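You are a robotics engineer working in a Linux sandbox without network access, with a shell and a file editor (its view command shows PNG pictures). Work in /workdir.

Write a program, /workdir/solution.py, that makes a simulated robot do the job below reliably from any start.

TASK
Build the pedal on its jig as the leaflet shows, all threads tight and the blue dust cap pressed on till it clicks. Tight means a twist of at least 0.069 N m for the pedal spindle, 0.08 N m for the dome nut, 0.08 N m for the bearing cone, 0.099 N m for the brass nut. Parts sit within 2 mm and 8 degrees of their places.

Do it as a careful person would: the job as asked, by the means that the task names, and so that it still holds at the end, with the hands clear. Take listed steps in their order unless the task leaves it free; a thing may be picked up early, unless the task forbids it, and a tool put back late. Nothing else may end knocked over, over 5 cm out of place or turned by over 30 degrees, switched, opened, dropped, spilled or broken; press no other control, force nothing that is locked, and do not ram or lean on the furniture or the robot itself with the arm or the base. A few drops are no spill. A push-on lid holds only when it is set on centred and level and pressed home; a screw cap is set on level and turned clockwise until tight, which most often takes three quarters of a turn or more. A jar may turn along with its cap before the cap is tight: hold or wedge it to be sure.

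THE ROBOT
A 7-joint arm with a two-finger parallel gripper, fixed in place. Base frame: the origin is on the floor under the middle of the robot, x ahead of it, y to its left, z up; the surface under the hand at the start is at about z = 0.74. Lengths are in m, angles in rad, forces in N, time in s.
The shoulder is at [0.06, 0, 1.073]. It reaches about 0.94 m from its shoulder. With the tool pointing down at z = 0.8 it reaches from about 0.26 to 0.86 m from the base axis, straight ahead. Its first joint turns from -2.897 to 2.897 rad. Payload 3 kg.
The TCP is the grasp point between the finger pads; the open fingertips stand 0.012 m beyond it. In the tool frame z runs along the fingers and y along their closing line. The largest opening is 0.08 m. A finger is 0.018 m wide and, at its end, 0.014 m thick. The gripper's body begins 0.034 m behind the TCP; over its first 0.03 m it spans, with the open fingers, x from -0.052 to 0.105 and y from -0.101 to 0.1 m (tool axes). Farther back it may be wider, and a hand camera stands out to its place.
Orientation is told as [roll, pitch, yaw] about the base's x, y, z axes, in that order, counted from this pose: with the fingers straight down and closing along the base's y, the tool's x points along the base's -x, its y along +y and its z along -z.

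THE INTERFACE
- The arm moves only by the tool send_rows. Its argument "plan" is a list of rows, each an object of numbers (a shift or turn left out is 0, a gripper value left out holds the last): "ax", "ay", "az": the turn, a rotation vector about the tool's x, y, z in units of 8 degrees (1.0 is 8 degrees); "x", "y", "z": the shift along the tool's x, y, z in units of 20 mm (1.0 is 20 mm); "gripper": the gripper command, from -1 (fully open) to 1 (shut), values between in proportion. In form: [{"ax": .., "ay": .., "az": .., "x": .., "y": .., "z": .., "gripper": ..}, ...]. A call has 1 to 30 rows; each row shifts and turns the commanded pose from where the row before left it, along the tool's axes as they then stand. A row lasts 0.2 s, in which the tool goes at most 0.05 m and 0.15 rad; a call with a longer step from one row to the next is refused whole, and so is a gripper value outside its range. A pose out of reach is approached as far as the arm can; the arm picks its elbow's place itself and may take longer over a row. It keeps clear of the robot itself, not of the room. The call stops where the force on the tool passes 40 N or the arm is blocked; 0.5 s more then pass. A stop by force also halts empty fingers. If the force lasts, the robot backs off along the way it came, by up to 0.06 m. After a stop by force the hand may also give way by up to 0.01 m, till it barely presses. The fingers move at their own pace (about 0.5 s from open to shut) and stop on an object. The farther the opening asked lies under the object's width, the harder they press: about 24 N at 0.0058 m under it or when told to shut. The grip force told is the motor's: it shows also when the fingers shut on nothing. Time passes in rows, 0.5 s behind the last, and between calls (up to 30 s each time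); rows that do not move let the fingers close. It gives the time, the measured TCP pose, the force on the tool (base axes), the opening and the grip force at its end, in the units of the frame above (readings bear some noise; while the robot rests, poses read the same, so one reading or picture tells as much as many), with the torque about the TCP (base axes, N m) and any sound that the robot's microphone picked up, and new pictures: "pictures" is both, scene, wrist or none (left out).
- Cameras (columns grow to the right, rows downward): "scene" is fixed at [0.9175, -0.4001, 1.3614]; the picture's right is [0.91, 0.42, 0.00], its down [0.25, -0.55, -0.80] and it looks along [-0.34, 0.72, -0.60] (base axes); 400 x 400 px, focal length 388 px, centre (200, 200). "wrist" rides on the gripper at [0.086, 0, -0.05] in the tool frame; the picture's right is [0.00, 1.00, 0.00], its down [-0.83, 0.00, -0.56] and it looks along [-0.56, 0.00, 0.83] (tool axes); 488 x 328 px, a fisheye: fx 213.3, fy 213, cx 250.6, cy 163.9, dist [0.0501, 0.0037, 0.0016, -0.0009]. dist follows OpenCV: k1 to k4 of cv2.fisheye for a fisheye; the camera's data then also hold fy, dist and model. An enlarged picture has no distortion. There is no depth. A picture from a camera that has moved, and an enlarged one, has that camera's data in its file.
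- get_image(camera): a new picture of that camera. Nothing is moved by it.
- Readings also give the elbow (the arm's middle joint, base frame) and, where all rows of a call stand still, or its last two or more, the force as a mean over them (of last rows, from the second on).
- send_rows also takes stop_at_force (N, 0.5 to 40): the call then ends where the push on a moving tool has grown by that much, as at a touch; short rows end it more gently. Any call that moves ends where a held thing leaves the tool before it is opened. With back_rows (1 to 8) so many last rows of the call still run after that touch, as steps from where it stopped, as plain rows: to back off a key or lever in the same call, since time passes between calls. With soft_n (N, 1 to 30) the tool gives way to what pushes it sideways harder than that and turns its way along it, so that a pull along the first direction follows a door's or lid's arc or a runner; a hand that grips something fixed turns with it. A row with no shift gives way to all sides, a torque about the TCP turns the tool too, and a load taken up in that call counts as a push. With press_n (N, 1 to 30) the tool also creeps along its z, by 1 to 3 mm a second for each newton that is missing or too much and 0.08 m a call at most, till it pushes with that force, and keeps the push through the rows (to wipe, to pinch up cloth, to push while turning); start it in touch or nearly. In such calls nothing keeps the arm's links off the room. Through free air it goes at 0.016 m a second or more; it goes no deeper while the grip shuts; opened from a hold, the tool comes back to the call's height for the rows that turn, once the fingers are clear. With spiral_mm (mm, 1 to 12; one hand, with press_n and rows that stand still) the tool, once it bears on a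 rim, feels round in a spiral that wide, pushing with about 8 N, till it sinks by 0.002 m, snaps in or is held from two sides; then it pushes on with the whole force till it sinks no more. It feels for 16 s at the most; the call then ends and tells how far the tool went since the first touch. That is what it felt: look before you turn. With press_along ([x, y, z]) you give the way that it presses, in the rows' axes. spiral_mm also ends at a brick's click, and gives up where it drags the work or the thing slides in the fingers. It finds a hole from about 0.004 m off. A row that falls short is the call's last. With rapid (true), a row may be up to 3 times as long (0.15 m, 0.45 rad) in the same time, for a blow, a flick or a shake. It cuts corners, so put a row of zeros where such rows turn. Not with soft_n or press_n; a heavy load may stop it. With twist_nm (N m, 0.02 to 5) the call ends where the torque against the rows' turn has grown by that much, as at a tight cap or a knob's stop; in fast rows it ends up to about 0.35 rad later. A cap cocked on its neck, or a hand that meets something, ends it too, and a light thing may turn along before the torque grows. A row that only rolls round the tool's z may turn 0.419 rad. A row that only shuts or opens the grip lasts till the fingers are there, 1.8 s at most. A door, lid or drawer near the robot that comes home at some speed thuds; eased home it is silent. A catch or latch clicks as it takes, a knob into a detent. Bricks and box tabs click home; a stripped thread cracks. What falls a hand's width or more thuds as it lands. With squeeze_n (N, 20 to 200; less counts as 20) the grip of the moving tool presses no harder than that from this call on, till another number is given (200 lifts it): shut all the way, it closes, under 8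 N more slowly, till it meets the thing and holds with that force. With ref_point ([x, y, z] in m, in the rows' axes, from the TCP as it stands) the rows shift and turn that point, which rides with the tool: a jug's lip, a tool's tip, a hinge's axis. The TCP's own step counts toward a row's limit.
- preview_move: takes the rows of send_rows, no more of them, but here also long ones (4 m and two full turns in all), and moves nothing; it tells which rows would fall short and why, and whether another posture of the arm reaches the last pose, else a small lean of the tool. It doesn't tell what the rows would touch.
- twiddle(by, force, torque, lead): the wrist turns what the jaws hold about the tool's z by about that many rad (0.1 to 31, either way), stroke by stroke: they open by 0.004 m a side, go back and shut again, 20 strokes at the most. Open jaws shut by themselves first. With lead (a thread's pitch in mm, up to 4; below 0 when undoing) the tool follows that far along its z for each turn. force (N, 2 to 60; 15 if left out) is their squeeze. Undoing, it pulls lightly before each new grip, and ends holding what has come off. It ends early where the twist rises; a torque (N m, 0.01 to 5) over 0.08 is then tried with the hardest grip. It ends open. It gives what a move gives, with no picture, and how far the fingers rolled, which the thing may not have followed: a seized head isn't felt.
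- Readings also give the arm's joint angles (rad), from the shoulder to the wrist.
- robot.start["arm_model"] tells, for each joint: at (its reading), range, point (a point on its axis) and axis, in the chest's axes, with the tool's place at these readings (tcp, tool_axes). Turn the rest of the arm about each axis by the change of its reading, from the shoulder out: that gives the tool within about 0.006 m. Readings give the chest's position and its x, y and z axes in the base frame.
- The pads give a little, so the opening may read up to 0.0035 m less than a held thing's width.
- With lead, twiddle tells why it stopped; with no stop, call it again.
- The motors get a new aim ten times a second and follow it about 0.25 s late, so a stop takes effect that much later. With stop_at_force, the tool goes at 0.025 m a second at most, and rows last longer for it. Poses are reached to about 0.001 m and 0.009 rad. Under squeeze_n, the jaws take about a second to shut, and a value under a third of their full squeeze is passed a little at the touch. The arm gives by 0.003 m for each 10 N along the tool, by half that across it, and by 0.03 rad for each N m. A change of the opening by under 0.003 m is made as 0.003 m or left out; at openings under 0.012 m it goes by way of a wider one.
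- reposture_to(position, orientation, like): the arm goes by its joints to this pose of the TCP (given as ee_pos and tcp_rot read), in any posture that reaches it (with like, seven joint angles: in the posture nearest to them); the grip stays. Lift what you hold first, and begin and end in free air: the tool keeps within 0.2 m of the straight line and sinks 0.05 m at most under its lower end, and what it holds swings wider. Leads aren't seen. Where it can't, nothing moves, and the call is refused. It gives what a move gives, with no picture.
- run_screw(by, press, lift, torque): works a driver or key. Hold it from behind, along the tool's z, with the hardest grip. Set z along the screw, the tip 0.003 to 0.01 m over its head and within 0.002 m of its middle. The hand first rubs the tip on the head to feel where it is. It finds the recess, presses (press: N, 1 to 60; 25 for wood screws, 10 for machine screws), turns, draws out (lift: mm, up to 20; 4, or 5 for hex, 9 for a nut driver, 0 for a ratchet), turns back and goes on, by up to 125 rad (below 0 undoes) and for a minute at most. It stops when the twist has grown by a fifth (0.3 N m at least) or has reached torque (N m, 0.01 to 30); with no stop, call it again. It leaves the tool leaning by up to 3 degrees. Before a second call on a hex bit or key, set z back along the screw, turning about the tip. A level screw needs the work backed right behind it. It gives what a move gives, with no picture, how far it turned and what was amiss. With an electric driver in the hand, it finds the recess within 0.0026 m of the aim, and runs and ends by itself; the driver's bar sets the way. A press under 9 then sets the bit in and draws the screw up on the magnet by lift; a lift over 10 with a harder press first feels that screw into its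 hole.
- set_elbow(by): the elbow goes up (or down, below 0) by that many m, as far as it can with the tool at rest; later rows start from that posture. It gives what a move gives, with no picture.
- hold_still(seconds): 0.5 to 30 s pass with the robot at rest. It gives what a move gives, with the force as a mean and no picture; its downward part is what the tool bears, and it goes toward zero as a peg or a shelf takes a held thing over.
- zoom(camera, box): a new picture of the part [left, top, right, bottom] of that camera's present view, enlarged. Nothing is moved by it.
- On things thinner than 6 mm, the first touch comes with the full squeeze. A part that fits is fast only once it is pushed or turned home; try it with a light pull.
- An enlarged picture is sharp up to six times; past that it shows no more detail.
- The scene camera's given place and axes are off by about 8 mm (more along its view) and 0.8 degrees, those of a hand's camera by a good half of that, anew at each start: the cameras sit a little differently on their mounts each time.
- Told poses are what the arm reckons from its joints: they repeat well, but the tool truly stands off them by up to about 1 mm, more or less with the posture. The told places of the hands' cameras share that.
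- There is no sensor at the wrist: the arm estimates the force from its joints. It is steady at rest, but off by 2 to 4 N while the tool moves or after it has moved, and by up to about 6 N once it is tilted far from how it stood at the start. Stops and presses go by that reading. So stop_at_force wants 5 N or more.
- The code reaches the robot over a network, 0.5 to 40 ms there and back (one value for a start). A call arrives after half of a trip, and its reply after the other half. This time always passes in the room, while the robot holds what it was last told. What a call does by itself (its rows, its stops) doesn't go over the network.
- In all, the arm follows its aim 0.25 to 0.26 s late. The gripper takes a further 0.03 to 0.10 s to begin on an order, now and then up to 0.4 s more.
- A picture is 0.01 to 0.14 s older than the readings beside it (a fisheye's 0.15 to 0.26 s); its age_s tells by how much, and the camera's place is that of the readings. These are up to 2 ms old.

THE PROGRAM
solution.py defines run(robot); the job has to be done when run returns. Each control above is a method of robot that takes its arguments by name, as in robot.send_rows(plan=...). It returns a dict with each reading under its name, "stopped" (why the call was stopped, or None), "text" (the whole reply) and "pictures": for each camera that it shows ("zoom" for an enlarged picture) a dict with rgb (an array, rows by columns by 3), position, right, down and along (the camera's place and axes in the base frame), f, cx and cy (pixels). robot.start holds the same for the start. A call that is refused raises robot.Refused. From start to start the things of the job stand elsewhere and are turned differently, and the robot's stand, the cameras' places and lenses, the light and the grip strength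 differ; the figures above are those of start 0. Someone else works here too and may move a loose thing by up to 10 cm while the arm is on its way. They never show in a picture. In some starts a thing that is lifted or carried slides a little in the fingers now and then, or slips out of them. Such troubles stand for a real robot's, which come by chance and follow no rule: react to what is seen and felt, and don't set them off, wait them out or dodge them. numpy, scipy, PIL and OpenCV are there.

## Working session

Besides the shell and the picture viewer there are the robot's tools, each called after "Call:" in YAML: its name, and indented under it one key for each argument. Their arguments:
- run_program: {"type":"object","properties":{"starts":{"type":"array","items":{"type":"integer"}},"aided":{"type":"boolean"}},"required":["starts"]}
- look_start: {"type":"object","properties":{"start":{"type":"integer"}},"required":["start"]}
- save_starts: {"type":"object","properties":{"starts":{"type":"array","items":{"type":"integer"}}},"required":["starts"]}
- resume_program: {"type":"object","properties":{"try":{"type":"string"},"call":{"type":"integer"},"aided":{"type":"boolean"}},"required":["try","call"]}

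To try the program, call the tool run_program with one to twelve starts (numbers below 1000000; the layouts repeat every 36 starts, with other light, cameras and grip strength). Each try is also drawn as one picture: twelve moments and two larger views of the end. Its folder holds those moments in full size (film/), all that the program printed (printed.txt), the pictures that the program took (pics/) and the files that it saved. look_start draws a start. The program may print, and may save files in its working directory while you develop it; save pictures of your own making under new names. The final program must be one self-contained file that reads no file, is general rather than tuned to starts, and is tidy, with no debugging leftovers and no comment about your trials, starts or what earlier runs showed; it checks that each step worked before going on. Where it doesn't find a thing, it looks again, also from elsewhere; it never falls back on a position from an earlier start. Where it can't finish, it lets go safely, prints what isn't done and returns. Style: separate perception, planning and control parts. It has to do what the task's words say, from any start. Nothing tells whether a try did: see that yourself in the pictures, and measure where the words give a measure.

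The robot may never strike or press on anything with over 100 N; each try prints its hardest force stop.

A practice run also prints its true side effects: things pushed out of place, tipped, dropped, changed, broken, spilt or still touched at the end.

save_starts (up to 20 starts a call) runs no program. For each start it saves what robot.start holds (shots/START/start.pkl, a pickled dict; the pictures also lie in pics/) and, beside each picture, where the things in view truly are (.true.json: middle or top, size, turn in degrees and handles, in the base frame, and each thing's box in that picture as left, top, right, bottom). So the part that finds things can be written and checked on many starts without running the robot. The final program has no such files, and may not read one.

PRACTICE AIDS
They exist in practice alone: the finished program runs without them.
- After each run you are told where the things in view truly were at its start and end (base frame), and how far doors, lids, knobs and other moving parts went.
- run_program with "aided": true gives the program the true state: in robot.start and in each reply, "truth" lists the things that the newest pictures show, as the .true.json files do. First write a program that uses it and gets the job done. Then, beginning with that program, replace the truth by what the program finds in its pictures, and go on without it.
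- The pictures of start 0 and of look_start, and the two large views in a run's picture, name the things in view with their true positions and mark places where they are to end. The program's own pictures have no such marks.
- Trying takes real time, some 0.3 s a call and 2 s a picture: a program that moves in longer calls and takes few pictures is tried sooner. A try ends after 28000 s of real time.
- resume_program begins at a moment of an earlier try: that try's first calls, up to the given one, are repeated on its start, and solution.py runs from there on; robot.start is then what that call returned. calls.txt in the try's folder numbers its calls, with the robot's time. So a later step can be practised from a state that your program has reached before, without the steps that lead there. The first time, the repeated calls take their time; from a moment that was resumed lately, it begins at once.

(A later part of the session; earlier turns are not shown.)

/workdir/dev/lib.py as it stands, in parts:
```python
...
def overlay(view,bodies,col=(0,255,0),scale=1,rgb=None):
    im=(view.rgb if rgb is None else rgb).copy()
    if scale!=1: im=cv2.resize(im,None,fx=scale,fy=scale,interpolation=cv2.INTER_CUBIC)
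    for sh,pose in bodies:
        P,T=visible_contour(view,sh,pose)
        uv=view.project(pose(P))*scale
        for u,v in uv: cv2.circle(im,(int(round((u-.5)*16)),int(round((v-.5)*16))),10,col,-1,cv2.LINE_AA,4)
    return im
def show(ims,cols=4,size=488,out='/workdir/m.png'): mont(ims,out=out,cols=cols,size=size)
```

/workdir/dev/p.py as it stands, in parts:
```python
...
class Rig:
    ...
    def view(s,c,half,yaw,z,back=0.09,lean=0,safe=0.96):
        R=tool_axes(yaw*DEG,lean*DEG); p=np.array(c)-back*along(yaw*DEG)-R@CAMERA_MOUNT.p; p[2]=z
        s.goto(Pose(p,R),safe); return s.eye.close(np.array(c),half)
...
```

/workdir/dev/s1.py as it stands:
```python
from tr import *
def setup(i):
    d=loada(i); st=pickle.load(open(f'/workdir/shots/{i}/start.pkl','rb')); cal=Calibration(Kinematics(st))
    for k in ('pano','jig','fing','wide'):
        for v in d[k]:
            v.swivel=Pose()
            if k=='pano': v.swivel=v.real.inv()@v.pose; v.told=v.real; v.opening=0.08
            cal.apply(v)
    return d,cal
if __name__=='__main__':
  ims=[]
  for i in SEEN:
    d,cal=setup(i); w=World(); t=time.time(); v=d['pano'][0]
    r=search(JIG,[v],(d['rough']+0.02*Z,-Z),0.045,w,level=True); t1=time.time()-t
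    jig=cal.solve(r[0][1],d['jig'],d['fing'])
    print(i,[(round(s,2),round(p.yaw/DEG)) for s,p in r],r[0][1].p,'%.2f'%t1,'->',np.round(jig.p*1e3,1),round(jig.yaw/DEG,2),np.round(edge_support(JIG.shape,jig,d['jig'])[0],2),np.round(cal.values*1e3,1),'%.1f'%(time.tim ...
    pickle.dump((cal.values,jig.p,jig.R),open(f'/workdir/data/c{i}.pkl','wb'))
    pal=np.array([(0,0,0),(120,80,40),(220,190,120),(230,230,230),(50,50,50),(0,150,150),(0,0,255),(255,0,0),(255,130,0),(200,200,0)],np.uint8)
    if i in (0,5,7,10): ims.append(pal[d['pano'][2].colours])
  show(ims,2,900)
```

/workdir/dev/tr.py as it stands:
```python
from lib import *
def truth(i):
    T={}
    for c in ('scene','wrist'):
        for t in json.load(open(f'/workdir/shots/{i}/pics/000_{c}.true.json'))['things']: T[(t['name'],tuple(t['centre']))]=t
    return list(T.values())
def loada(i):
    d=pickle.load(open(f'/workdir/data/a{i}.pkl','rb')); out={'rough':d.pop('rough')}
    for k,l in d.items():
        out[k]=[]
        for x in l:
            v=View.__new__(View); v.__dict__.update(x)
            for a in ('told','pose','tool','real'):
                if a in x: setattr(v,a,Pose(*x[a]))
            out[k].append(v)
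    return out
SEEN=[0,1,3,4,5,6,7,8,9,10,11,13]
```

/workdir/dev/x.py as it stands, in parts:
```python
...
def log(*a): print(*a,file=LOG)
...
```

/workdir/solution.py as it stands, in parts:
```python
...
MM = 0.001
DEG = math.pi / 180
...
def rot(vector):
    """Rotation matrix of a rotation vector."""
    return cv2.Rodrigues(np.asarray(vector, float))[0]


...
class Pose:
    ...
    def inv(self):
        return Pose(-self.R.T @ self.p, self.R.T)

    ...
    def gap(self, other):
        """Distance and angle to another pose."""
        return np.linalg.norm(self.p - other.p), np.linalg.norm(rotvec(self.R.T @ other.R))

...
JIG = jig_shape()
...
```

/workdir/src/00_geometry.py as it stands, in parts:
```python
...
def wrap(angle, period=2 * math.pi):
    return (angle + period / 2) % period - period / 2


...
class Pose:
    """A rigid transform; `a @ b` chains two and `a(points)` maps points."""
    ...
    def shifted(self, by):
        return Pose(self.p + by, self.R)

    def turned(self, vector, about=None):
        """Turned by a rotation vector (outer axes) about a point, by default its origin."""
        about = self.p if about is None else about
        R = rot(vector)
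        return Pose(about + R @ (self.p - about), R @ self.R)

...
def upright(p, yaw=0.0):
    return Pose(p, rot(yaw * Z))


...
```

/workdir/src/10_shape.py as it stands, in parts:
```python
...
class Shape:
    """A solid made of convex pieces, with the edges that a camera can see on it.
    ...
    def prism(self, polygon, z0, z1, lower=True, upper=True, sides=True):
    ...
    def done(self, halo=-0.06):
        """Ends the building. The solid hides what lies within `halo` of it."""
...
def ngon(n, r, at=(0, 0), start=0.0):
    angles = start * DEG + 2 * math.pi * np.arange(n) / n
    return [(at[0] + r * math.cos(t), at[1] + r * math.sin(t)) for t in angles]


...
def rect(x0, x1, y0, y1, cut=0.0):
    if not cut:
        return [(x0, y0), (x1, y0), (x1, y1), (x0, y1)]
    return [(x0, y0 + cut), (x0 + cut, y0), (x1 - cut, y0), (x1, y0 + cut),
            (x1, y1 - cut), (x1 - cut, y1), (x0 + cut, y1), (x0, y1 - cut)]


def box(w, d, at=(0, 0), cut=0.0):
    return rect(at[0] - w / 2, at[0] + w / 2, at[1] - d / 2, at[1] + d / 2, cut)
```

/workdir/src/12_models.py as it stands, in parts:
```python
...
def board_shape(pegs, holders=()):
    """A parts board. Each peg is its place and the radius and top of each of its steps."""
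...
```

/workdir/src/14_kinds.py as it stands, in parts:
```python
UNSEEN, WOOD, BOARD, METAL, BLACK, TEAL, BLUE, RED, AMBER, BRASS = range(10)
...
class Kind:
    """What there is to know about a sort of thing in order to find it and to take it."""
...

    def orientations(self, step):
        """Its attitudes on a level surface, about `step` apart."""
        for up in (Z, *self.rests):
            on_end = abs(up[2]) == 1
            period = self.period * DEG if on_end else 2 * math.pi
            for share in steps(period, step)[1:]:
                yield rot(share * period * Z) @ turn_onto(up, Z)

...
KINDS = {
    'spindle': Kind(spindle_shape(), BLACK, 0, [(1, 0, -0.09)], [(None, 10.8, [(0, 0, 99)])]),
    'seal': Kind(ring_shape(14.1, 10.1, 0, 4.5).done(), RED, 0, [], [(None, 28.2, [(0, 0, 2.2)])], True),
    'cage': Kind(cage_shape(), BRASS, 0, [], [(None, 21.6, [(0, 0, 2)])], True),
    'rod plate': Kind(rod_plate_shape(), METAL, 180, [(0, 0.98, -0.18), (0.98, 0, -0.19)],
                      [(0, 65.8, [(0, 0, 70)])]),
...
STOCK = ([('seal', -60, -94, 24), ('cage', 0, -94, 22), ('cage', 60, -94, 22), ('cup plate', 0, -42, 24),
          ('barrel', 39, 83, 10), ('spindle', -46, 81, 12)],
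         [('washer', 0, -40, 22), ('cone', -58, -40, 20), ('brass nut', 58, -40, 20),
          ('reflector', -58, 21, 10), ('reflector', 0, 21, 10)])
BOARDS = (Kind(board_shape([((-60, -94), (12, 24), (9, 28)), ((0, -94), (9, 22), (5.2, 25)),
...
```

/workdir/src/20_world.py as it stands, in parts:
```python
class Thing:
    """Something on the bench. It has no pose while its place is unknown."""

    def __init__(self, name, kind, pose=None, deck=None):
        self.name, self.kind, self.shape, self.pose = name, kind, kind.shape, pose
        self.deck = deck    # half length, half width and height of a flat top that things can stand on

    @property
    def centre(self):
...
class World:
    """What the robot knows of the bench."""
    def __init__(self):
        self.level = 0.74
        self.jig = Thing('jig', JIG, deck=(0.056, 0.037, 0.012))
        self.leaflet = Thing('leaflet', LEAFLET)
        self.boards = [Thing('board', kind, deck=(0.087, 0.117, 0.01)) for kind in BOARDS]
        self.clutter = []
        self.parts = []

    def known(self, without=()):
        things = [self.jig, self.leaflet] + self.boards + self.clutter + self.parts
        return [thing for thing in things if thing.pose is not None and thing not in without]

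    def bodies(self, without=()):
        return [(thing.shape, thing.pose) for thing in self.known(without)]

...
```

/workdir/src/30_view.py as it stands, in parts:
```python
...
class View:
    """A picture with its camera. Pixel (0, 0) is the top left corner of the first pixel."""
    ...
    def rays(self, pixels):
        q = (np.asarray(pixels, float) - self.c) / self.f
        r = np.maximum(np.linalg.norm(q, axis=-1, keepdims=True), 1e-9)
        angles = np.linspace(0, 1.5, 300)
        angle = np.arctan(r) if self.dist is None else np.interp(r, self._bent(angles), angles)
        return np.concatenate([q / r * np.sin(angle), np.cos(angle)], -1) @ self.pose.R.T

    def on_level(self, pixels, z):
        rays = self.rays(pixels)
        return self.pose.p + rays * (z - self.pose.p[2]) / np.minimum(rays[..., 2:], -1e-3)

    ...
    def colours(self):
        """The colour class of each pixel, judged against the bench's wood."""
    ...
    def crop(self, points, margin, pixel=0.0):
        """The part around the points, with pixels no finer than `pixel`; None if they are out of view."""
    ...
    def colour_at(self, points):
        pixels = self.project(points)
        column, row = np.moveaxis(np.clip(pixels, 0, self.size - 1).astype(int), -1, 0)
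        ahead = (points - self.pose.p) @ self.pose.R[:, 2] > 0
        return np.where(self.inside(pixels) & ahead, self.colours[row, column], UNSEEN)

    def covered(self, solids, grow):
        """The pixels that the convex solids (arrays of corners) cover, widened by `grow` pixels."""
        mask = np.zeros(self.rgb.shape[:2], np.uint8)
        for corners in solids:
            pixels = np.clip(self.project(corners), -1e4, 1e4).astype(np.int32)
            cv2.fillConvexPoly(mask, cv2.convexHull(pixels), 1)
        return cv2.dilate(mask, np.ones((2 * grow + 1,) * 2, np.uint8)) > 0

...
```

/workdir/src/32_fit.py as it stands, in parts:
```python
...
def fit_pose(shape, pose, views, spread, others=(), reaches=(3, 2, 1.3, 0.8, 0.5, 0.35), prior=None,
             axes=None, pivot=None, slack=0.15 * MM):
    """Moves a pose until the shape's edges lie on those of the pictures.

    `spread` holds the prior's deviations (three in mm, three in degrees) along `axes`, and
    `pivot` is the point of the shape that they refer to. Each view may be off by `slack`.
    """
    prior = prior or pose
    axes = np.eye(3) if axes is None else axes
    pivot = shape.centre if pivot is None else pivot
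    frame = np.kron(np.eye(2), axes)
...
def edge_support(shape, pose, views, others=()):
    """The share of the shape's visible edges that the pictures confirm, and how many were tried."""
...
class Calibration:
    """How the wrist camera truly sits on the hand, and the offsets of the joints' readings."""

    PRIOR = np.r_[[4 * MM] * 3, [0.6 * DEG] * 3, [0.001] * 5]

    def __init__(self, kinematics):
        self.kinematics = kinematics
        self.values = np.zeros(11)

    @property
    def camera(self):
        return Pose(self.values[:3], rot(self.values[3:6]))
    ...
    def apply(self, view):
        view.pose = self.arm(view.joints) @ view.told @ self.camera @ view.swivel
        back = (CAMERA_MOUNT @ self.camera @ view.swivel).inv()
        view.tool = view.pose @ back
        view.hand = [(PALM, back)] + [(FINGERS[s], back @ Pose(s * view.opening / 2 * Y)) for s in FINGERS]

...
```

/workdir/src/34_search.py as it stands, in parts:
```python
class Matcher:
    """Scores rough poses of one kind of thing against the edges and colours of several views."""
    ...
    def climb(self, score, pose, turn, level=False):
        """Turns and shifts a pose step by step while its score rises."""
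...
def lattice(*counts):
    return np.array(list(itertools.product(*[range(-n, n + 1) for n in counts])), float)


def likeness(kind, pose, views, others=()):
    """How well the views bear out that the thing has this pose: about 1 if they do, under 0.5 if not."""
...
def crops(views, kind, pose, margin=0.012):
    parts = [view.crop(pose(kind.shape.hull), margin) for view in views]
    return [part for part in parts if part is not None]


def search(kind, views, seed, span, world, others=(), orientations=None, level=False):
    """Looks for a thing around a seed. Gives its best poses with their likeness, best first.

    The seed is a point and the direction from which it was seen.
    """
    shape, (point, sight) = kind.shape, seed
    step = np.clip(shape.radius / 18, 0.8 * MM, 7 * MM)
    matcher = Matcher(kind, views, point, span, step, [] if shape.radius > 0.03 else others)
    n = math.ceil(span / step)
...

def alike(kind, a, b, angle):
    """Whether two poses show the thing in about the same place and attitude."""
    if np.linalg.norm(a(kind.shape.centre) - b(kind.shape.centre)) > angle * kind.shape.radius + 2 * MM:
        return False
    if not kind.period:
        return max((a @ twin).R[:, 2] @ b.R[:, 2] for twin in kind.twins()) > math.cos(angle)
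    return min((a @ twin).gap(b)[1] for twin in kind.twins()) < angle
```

View /workdir/m.png

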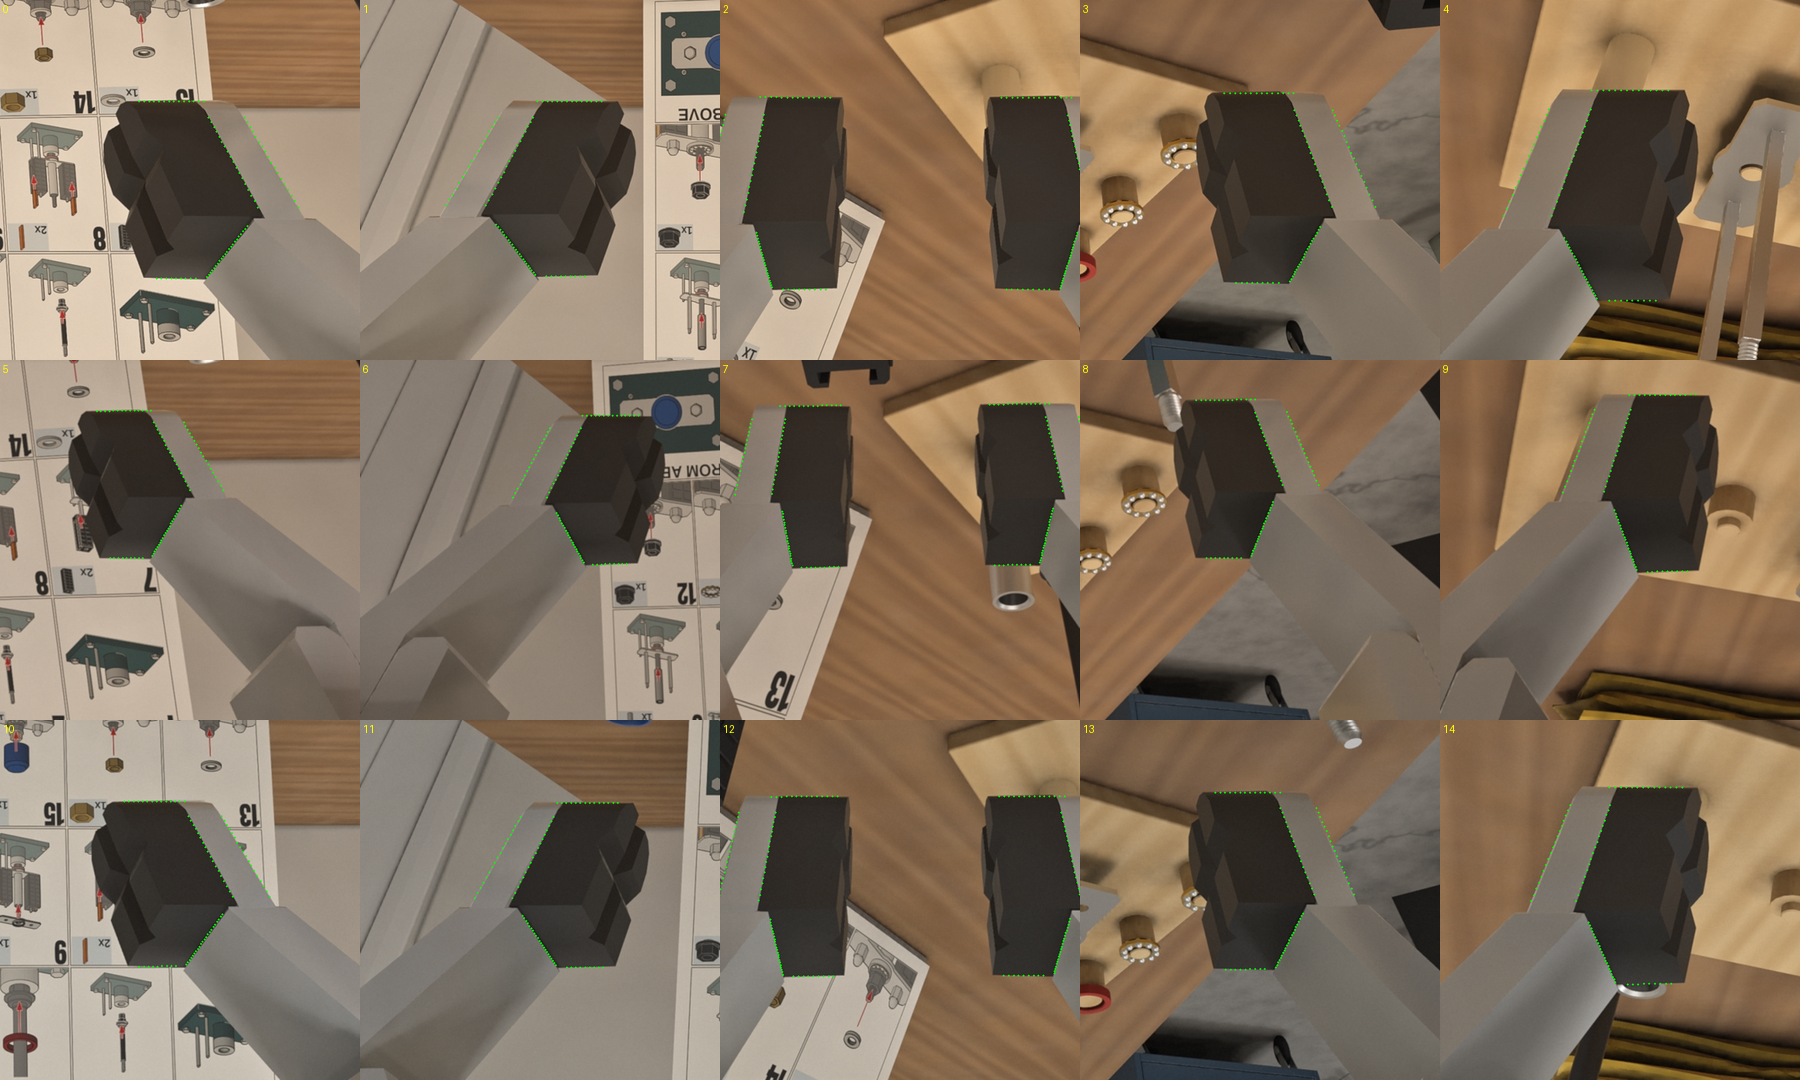

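```bash
cd /workdir; sed -i 's/PRIOR = np.r_\[\[4 \* MM\] \* 3,/PRIOR = np.r_[4 * MM, 4 * MM, 6 * MM,/' src/32_fit.py
cat > src/36_bench.py <<'EOF'


class Chart:
    """The colours that some views show on the bench's plane."""

    CELL = 4 * MM

    def __init__(self, views, centre, half):
        line = np.arange(-half, half, self.CELL)
        self.points = centre + np.stack([*np.meshgrid(line, line), np.zeros((len(line),) * 2)], -1)
        self.seen = np.array([view.colour_at(self.points) for view in views])

    def share(self, *colours):
        """For each cell, the share of its views that show one of the colours."""
        return np.float32(np.isin(self.seen, colours).sum(0) / np.maximum((self.seen != UNSEEN).sum(0), 1))

    def place(self, stencil, yaws, allowed=True):
        """The level pose in which a stencil fits best, and the fit (0 to 1).

        The stencil is a list of colours, each with the polygons (mm) that are to show them.
        """
        half = 2 + int(max(np.hypot(*q) for _, polygons in stencil for p in polygons for q in p) * MM / self.CELL)
        shares, found = [self.share(*colours) for colours, _ in stencil], []
        for yaw in yaws:
            fit = np.float32(allowed)
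            for share, (_, polygons) in zip(shares, stencil):
                kernel = np.zeros((2 * half + 1,) * 2, np.float32)
                outlines = [np.array(p) @ rot(yaw * Z)[:2, :2].T * MM / self.CELL + half for p in polygons]
                cv2.fillPoly(kernel, [np.int32(16 * outline) for outline in outlines], 1, shift=4)
                fit = fit * cv2.filter2D(share, -1, kernel / kernel.sum(), borderType=cv2.BORDER_CONSTANT)
            found.append((fit.max(), upright(self.points[np.unravel_index(fit.argmax(), fit.shape)], yaw)))
        return max(found, key=lambda item: item[0])

    def table(self):
        """The corners of the table's top, as far as it was seen."""
        wood = cv2.morphologyEx(np.uint8(self.share(WOOD, BOARD) > 0), cv2.MORPH_OPEN, np.ones((5, 5), np.uint8))
        _, labels, stats, _ = cv2.connectedComponentsWithStats(wood)
        points = self.points[labels == 1 + stats[1:, cv2.CC_STAT_AREA].argmax()]
        return points[ConvexHull(points[:, :2]).vertices]


def spot_jig(view, level):
    """Roughly where the view shows the jig's teal base with wood around it; None if it does not."""
    chart = Chart([view], np.array([0, 0, level + 0.012]), 1.0)
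    stencil = [((TEAL,), [ngon(12, 45)]), ((WOOD, BOARD), [ngon(12, 75), ngon(12, 125)])]
    fit, pose = chart.place(stencil, [0], np.linalg.norm(chart.points[..., :2], axis=-1) < 0.95)
    return fit, pose.p - 0.012 * Z


def find_leaflet(chart):
    """The pose at which the leaflet's white lower edge meets the wood, or None."""
    stencil = [((WOOD, BOARD), [rect(-210, 210, -22, -6)]), ((METAL,), [rect(-200, 200, 4, 14)]),
               ((WOOD,), [rect(-240, -220, 0, 12)]), ((WOOD,), [rect(220, 240, 0, 12)])]
    return chart.place(stencil, np.arange(0, 360, 3) * DEG)


def find_boards(chart, views, world):
    """The poses of the two boards' outlines."""
    stencil = [((BOARD,), [box(168, 228)]), ((WOOD, METAL, BLACK, TEAL), [box(184, 244), box(208, 268)])]
    allowed, found = np.ones(chart.points.shape[:2], bool), []
    for _ in range(2):
        fit, pose = chart.place(stencil, np.arange(0, 180, 3) * DEG, allowed)
        allowed &= np.linalg.norm(chart.points - pose.p, axis=-1) > 0.17
        pose = Pose([*pose.p[:2], world.level], pose.R)
        found.append((fit, fit_pose(BLANK, pose, views, (8, 8, 0.2, 0.05, 0.05, 4), reaches=(7, 5, 3, 2, 1.2), slack=0.5 * MM)))
    return found
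EOF
cat >> src/14_kinds.py <<'EOF'
BLANK = board_shape([])
EOF
cat > dev/s3.py <<'EOF'
from s1 import *
def ready(i):
    d,cal=setup(i); val,p,R=pickle.load(open(f'/workdir/data/c{i}.pkl','rb')); cal.values=val
    for v in d['pano']: cal.apply(v)
    w=World(); w.jig.pose=Pose(p,R); w.level=p[2]; return d['pano'][1:],w,cal
if __name__=='__main__':
  for i in range(20):
    st=pickle.load(open(f'/workdir/shots/{i}/start.pkl','rb')); print(i,*spot_jig(View(st['pictures']['scene']),0.74),end=' | ' if i%2==0 else '\n')
  for i in SEEN:
    vs,w,cal=ready(i); t=time.time(); ch=Chart(vs,w.jig.pose.p,0.56); f,l=find_leaflet(ch); t1=time.time(); J=w.jig.pose.inv()
    bs=find_boards(Chart(vs,w.jig.pose.p+0.01*Z,0.5),vs,w)
    print(i,'leaf %.2f'%f,(J@l).p[:2],round((J@l).yaw/DEG),'%.1f'%(t1-t),[('%.2f'%f,(J@p).p[:2].round(3),round((J@p).yaw/DEG,1),'%.2f'%edge_support(BLANK,p,vs)[0]) for f,p in bs],'%.1f'%(time.time()-t1))
EOF
cd dev; python3 s3.py | sed 's/array//g'
```

```text
0 0.49212596 [0.672 0.248 0.74 ] | 1 0.56522465 [0.656 0.332 0.74 ]
2 0.54008335 [0.628 0.328 0.74 ] | 3 0.6856299 [0.612 0.5   0.74 ]
4 0.541364 [0.62  0.372 0.74 ] | 5 0.65677166 [0.62  0.436 0.74 ]
6 0.49788672 [0.632 0.276 0.74 ] | 7 0.5339161 [0.528 0.252 0.74 ]
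8 0.5984715 [0.736 0.272 0.74 ] | 9 0.71953446 [0.548 0.348 0.74 ]
10 0.6085363 [0.624 0.388 0.74 ] | 11 0.70662576 [0.6   0.324 0.74 ]
12 0.5612552 [0.632 0.18  0.74 ] | 13 0.56730425 [0.592 0.404 0.74 ]
14 0.60359657 [0.644 0.284 0.74 ] | 15 0.4981241 [0.688 0.38  0.74 ]
16 0.5421908 [0.696 0.224 0.74 ] | 17 0.48409912 [0.592 0.328 0.74 ]
18 0.6267415 [ 0.656 -0.208  0.74 ] | 19 0.45245945 [0.56  0.352 0.74 ]
0 leaf 0.97 [0.051 0.192] 9 2.0 [('0.84', ([ 0.208, -0.014]), -179.9, '0.34'), ('0.80', ([-0.182, -0.018]), 173.9, '0.33')] 0.8
1 leaf 0.91 [-0.074  0.17 ] 6 2.0 [('0.91', ([ 0.178, -0.009]), 179.7, '0.35'), ('0.81', ([-0.192,  0.004]), -177.2, '0.28')] 0.8
3 leaf 0.93 [0.031 0.195] 12 2.1 [('0.87', ([ 0.17 , -0.006]), -179.9, '0.29'), ('0.81', ([-0.177, -0.046]), 172.3, '0.30')] 0.8
4 leaf 1.00 [0.068 0.164] 3 2.0 [('0.91', ([ 0.188, -0.039]), 180.0, '0.30'), ('0.79', ([-0.2  , -0.049]), 170.7, '0.26')] 0.9
5 leaf 0.94 [0.063 0.187] 6 2.1 [('0.90', ([ 0.192, -0.034]), 176.4, '0.28'), ('0.82', ([-0.21, -0.08]), 176.7, '0.29')] 0.8
6 leaf 0.85 [-0.093  0.167] -3 2.0 [('0.87', ([ 0.177, -0.02 ]), -177.6, '0.28'), ('0.80', ([-0.226, -0.057]), 169.8, '0.31')] 0.9
7 leaf 0.97 [-0.096  0.148] 0 2.0 [('0.89', ([ 0.181, -0.02 ]), -179.2, '0.28'), ('0.83', ([-0.206,  0.002]), 179.9, '0.37')] 0.9
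8 leaf 0.98 [-0.059  0.184] -12 2.2 [('0.90', ([ 0.208, -0.015]), -177.9, '0.27'), ('0.81', ([-0.209, -0.069]), 175.9, '0.26')] 0.8
9 leaf 0.95 [-0.048  0.19 ] 3 1.9 [('0.90', ([ 0.184, -0.04 ]), 178.5, '0.34'), ('0.71', ([-0.217, -0.037]), 171.3, '0.27')] 0.8
10 leaf 0.88 [0.031 0.184] 0 2.0 [('0.91', ([ 0.189, -0.021]), 180.0, '0.37'), ('0.79', ([-0.205, -0.068]), -173.3, '0.29')] 0.8
11 leaf 0.97 [-0.056  0.187] 6 2.1 [('0.86', ([ 0.176, -0.007]), -174.8, '0.37'), ('0.81', ([-0.198, -0.028]), -180.0, '0.30')] 0.9
13 leaf 0.83 [-0.017  0.17 ] 0 2.0 [('0.88', ([ 0.192, -0.027]), 176.7, '0.21'), ('0.80', ([-0.205, -0.028]), 169.2, '0.27')] 0.8
```

```bash
cd /workdir; python3 - <<'EOF'
s=open('src/34_search.py').read()
a=s.index('def search(kind'); b=s.index('def alike(')
new='''def search_step(kind):
    return np.clip(kind.shape.radius / 18, 0.8 * MM, 7 * MM)


def attitudes(kind, ups=None):
    return list(kind.orientations(1.7 * search_step(kind) / kind.shape.radius, ups))


def resting_poses(kind, eye, sight, world):
    """The ways in which the thing can rest with its middle on a line of sight."""
    shape, poses = kind.shape, []
    point = eye + sight * (world.level + 0.012 - eye[2]) / sight[2]
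    floors = world.floor(point + 0.6 * shape.radius * lattice(1, 1, 0))
    for R, floor in itertools.product(attitudes(kind), {round(floor, 2): floor for floor in floors}.values()):
        height = floor - ((shape.hull - shape.centre) @ R[2]).min()
        poses.append(Pose(eye + sight * (height - eye[2]) / sight[2] - R @ shape.centre, R))
    return poses


def search(kind, views, guesses, span, others=(), level=False):
    """Looks for a thing within `span` of some guessed poses. Gives the likeness and the best pose."""
    shape, step = kind.shape, search_step(kind)
    middles = np.array([guess(shape.centre) for guess in guesses])
    matcher = Matcher(kind, views, middles.mean(0), span + np.ptp(middles, axis=0).max() / 2, step,
                      [] if shape.radius > 0.03 else others)
    shifts = step * lattice(*[math.ceil(span / step)] * 2, 0)
    found = sorted((matcher.best(guess, shifts) for guess in guesses), key=lambda item: -item[0])
    distinct = found[:1]
    for score, pose in found:
        if score > 0.75 * found[0][0] and not any(alike(kind, pose, other, 0.35) for _, other in distinct):
            distinct.append((score, pose))
            if len(distinct) == (2 if level else 5):
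                break
    results = []
    for score, pose in distinct:
        _, pose = matcher.climb(score, pose, 1.7 * step / shape.radius, level)
        parts = crops(views, kind, pose)
        spread = (4, 4, 0.3, 0.05, 0.05, 5) if level else (4, 4, 4, 6, 6, 8)
        pose = fit_pose(shape, pose, parts, spread, others, np.array([1.2, 0.9, 0.6, 0.4]) * step / MM + 0.3)
        results.append((likeness(kind, pose, parts, others), pose))
    return max(results, key=lambda item: item[0])


'''
open('src/34_search.py','w').write(s[:a]+new+s[b:])
s=open('src/14_kinds.py').read()
s=s.replace("def orientations(self, step):","def orientations(self, step, ups=None):").replace("for up in (Z, *self.rests):","for up in ups or (Z, *self.rests):")
s=s.replace("('barrel', 39, 83, 10), ('spindle', -46, 81, 12)],","('barrel', 39, 83, 10), ('spindle', -46, 81, 12), ('rod plate', 0, 17, 17.5)],")
s=s.replace("('reflector', -58, 21, 10), ('reflector', 0, 21, 10)])","('reflector', -58, 21, 10), ('reflector', 0, 21, 10), ('cap', 58, 20, 10), ('block', -48, 84, 10),\n          ('block', 38, 83, 10), ('dome nut', -30, -93, 10), ('dome nut', 30, -93, 10)])")
open('src/14_kinds.py','w').write(s)
s=open('src/20_world.py').read()
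s=s.replace("        self.parts = []\n","""        self.table = None       # the corners of the table's top
        self.parts = [Thing(name, KINDS[name], home=(board, np.array(place) * MM))
                      for board, stock in zip(self.boards, STOCK) for name, *place in stock]
""").replace("pose=None, deck=None):","pose=None, deck=None, home=None):").replace("stand on\n","stand on\n        self.home = home    # the board that has a peg for it, and its place there\n")
open('src/20_world.py','w').write(s)
s=open('src/36_bench.py').read()
a=s.index('def find_boards(')
s=s[:a]+'''def find_boards(world, views):
    """Places both boards; gives whether they showed clearly."""
    chart = Chart(views, world.jig.pose([0, 0, 0.01]), 0.5)
    stencil = [((BOARD,), [box(168, 228)]), ((WOOD, METAL, BLACK, TEAL), [box(184, 244), box(208, 268)])]
    allowed, outlines = np.ones(chart.points.shape[:2], bool), []
    for _ in world.boards:
        fit, pose = chart.place(stencil, np.arange(0, 180, 3) * DEG, allowed)
        if fit < 0.4:
            return False
        allowed &= np.linalg.norm(chart.points - pose.p, axis=-1) > 0.17
        pose = fit_pose(BLANK, pose.shifted(-0.01 * Z), views, (8, 8, 0.2, 0.05, 0.05, 4), reaches=(7, 5, 3, 2, 1.2))
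        outlines.append([pose, pose.turned(math.pi * Z)])

    def merit(board, pose):
        if board.pose is not None:
            return -np.dot(board.pose.gap(pose), (10, 1))
        return sum(np.mean(view.colour_at(pose(part.home[1] + part.shape.core)) == part.kind.colour)
                   for part in world.parts if part.home[0] is board for view in views)

    choices = [poses for order in (outlines, outlines[::-1]) for poses in itertools.product(*order)]
    for board, pose in zip(world.boards, max(choices, key=lambda poses: sum(map(merit, world.boards, poses)))):
        board.pose = pose
    return True


def blobs(world, view, colours, least):
    """Patches of the colours that no known thing explains: their outlines (pixels) and areas (m^2)."""
    scale = view.scale(np.array([*view.pose.p[:2], world.level]))
    solids = [(view.pose @ pose)(shape.hull) for shape, pose in view.hand[1:]]
    for thing in world.known(world.boards):
        solids += [thing.pose(corners) for corners in thing.shape.corners[thing is world.jig:]]
    mask = np.isin(view.colours, colours) & view.covered([world.table], 0) & ~view.covered(solids, round(2.5 * MM * scale))
    mask = np.uint8(mask)
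    for operation, size in ((cv2.MORPH_CLOSE, 1.5 * MM), (cv2.MORPH_OPEN, 2 * MM)):
        mask = cv2.morphologyEx(mask, operation, np.ones((int(size * scale) | 1,) * 2, np.uint8))
    outlines = cv2.findContours(mask, cv2.RETR_EXTERNAL, cv2.CHAIN_APPROX_NONE)[0]
    found = [(outline[:, 0] + 0.5, cv2.contourArea(outline) / scale ** 2) for outline in outlines]
    return [(outline, area) for outline, area in found if area > least]


def find_clutter(world, views):
    """Takes large unexplained patches for things that are in the hand's way."""
    world.clutter = []
    for view in views:
        for outline, _ in blobs(world, view, (BRASS, AMBER, RED), 0.0025):
            corners = view.on_level(outline, world.level + 0.02)[:, :2] / MM
            corners = cv2.approxPolyDP(cv2.convexHull(np.float32(corners)), 4, True)[:, 0]
            if len(corners) > 2:
                shape = Shape(20).prism(corners.tolist(), 0, 50).done()
                world.clutter.append(Thing('clutter', Kind(shape, WOOD), Pose(world.level * Z)))


def seek(part, world, views):
    """The best match for a part among the patches that nothing explains."""
    kind, radius = part.kind, part.shape.radius
    seeds = []
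    for view in views:
        for outline, area in blobs(world, view, (kind.colour,), min(0.08 * radius ** 2, 60 * MM ** 2)):
            sight = view.rays((outline.min(0) + outline.max(0)) / 2)
            size = np.linalg.norm(np.ptp(view.on_level(outline, world.level + 0.01), axis=0)) / 2
            seeds.append((abs(math.log(size / radius)), view, sight, abs(size - radius)))
    best, tried = (0, None), []
    for _, view, sight, excess in sorted(seeds, key=lambda seed: seed[0]):
        point = view.pose.p + sight * (world.level + 0.008 - view.pose.p[2]) / sight[2]
        if len(tried) < 8 and best[0] < SURE and all(np.linalg.norm(point - p) > 0.6 * radius for p in tried):
            tried.append(point)
            span = np.clip(excess + 0.2 * radius, 5 * MM, max(radius, 12 * MM))
            found = search(kind, views, resting_poses(kind, view.pose.p, sight, world), span, world.bodies())
            best = max(best, found, key=lambda item: item[0])
    return best


SURE = 0.6
'''
open('src/36_bench.py','w').write(s)
EOF
cat > dev/s4.py <<'EOF'
from s3 import *
NAME={'red seal ring':'seal','ball cage':'cage','pedal barrel':'barrel','rubber block':'block','amber reflector':'reflector','cone washer':'washer','pedal spindle':'spindle','bearing cone':'cone','blue dust cap':'cap'}
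def err(i,part,pose):
    c=pose(part.shape.centre); T=[t for t in truth(i) if NAME.get(t['name'],t['name'])==part.name]
    if not T: return 'none'
    t=min(T,key=lambda t:np.linalg.norm(c-t['centre'])); return '%s tilt %d/%d'%(np.round((c-t['centre'])*1e3).astype(int),pose.tilt/DEG,t['tilt'])
def fixtures(i):
    vs,w,cal=ready(i); ch=Chart(vs,w.jig.pose.p,0.56); w.table=ch.table(); w.leaflet.pose=find_leaflet(ch)[1]; assert find_boards(w,vs); return vs,w,cal
if __name__=='__main__':
  res={}
  for i in SEEN:
    vs,w,cal=fixtures(i); t=time.time(); line=[]
    for k,p in enumerate(w.parts):
        b,at=p.home; G=[b.pose@Pose(at,R) for R in attitudes(p.kind,[Z])]
        s,pose=search(p.kind,vs,G,3*MM,w.bodies([b])); loc=b.pose.inv()@pose
        res.setdefault((k,p.name),[]).append((s,*((loc(p.shape.centre)-p.shape.centre)*1e3),loc.tilt/DEG,wrap(loc.yaw/DEG,p.kind.period or 1)))
    print(i,'%.1f'%(time.time()-t),end='; ')
  print()
  for k,l in res.items():
    l=np.array(l); print(k,np.round(l[:,0],2),np.round(np.median(l[:,1:],0),1),np.round(l[:,1:].std(0),1))
EOF
cd dev; python3 s4.py
```

```text
0 1.5; 1 1.4; 3 1.6; 4 1.3; 5 1.4; 6 1.4; 7 1.2; 8 1.6; 9 1.4; 10 1.6; 11 1.5; 13 1.6; 
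(0, 'seal') [0.49 0.52 0.6  0.51 0.58 0.49 0.44 0.52 0.6  0.61 0.67 0.5 ] [-61.8 -93.1  22.8   2.   -0. ] [1.2 0.6 1.7 2.5 0.2]
(1, 'cage') [0.25 0.29 0.41 0.33 0.38 0.3  0.23 0.38 0.33 0.41 0.42 0.25] [ -1.8 -92.6  20.4   7.2   0. ] [0.6 0.4 0.9 3.1 0.2]
(2, 'cage') [0.31 0.29 0.38 0.31 0.41 0.31 0.31 0.36 0.39 0.51 0.53 0.27] [ 58.2 -92.5  20.2   8.7   0.1] [0.6 0.5 0.7 2.2 0.2]
(3, 'cup plate') [0.52 0.57 0.67 0.6  0.63 0.57 0.5  0.52 0.52 0.66 0.69 0.59] [ -1.7 -41.2  23.6   4.8   0.1] [0.6 0.5 0.9 1.4 0.1]
(4, 'barrel') [0.41 0.46 0.43 0.44 0.43 0.4  0.38 0.4  0.45 0.47 0.47 0.44] [38.5 82.8  9.2  0.3 -0. ] [0.6 0.8 1.1 0.1 0. ]
(5, 'spindle') [0.48 0.58 0.6  0.54 0.53 0.48 0.58 0.45 0.53 0.57 0.73 0.52] [-46.9  83.   10.4   0.2   0. ] [0.9 0.9 0.9 0.1 0. ]
(6, 'rod plate') [0.04 0.05 0.11 0.04 0.05 0.04 0.08 0.04 0.63 0.04 0.06 0.04] [-0.  17.5 18.2  5.7 28.6] [ 2.   8.4  7.   5.9 71.2]
(7, 'washer') [0.59 0.62 0.68 0.72 0.72 0.67 0.62 0.57 0.65 0.66 0.76 0.66] [  0.7 -38.5  20.5   7.    0. ] [0.3 0.3 0.6 4.3 0.2]
(8, 'cone') [0.51 0.63 0.57 0.56 0.54 0.5  0.53 0.47 0.54 0.59 0.7  0.54] [-57.5 -38.6  18.1   1.3   0. ] [0.2 0.3 0.6 1.5 1. ]
(9, 'brass nut') [0.49 0.62 0.61 0.78 0.66 0.65 0.55 0.5  0.61 0.61 0.75 0.61] [ 58.8 -38.7  18.3   2.5  -1.1] [0.3 0.2 0.8 3.4 1.1]
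(10, 'reflector') [0.46 0.52 0.6  0.49 0.55 0.56 0.57 0.55 0.59 0.55 0.63 0.49] [-57.5  21.9   7.8   1.7   2. ] [0.4 0.7 3.2 1.4 2.9]
(11, 'reflector') [0.52 0.55 0.48 0.56 0.49 0.45 0.51 0.47 0.52 0.56 0.52 0.52] [ 0.7 21.1  9.2  1.8  1.3] [0.2 0.8 2.3 1.1 1. ]
(12, 'cap') [0.07 0.07 0.06 0.05 0.06 0.05 0.08 0.09 0.05 0.06 0.07 0.07] [56.  24.  10.3  7.4  0. ] [2.8 1.7 1.6 5.6 0.2]
(13, 'block') [0.05 0.05 0.04 0.06 0.05 0.06 0.06 0.05 0.06 0.1  0.06 0.05] [-51.6  75.7  10.5   7.2  -0.2] [ 5.7  7.4  3.8  7.3 95.5]
(14, 'block') [0.06 0.06 0.05 0.04 0.05 0.04 0.06 0.05 0.04 0.09 0.06 0.67] [28.2 83.4  6.1  5.6 44.8] [ 10.3   6.9   4.6   4.  107.3]
(15, 'dome nut') [0.16 0.2  0.19 0.19 0.21 0.19 0.19 0.16 0.19 0.22 0.24 0.18] [-28.7 -92.5   8.8   5.   -6.5] [ 0.5  0.4  1.1  4.4 13.7]
(16, 'dome nut') [0.17 0.22 0.19 0.23 0.21 0.21 0.24 0.21 0.2  0.2  0.23 0.19] [ 30.6 -92.6   7.9  17.6  -0.8] [ 0.8  0.6  2.4  5.6 15.4]
```

```bash
cd /workdir/dev; cat > s5.py <<'EOF'
from s4 import *
ims=[]
for i in (11,):
    vs,w,cal=fixtures(i)
    print((w.jig.pose.inv()@fit_pose(JIG.shape,w.jig.pose,vs,(3,3,3,.05,.05,2))).p*1e3)
    for b,v in ((w.boards[0],vs[1]),(w.boards[1],vs[1])):
        c=v.crop(b.pose(b.shape.hull),0.012); bodies=[(b.shape,b.pose)]
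        ims.append(overlay(c,bodies,scale=2.2))
for i in SEEN:
    vs,w,cal=fixtures(i); print((w.jig.pose.inv()@fit_pose(JIG.shape,w.jig.pose,vs,(3,3,3,.05,.05,2))).p*1e3,end='')
show(ims,2,900)
EOF
python3 s5.py
```

```text
[-0.087  0.201 -1.079]
[-0.786  0.513 -0.671][-0.138  0.495 -0.751][-0.345  0.444 -1.161][-0.518  0.3   -1.306][-0.119  0.332 -0.685][-0.055  0.026 -0.336][ 0.103  0.459 -0.618][-0.281  0.474 -0.794][-0.247  0.273 -0.842][-0.504  0.078 -0.48 ][-0.087  0.201 -1.079][ 0.208  0.247 -0.934]
```

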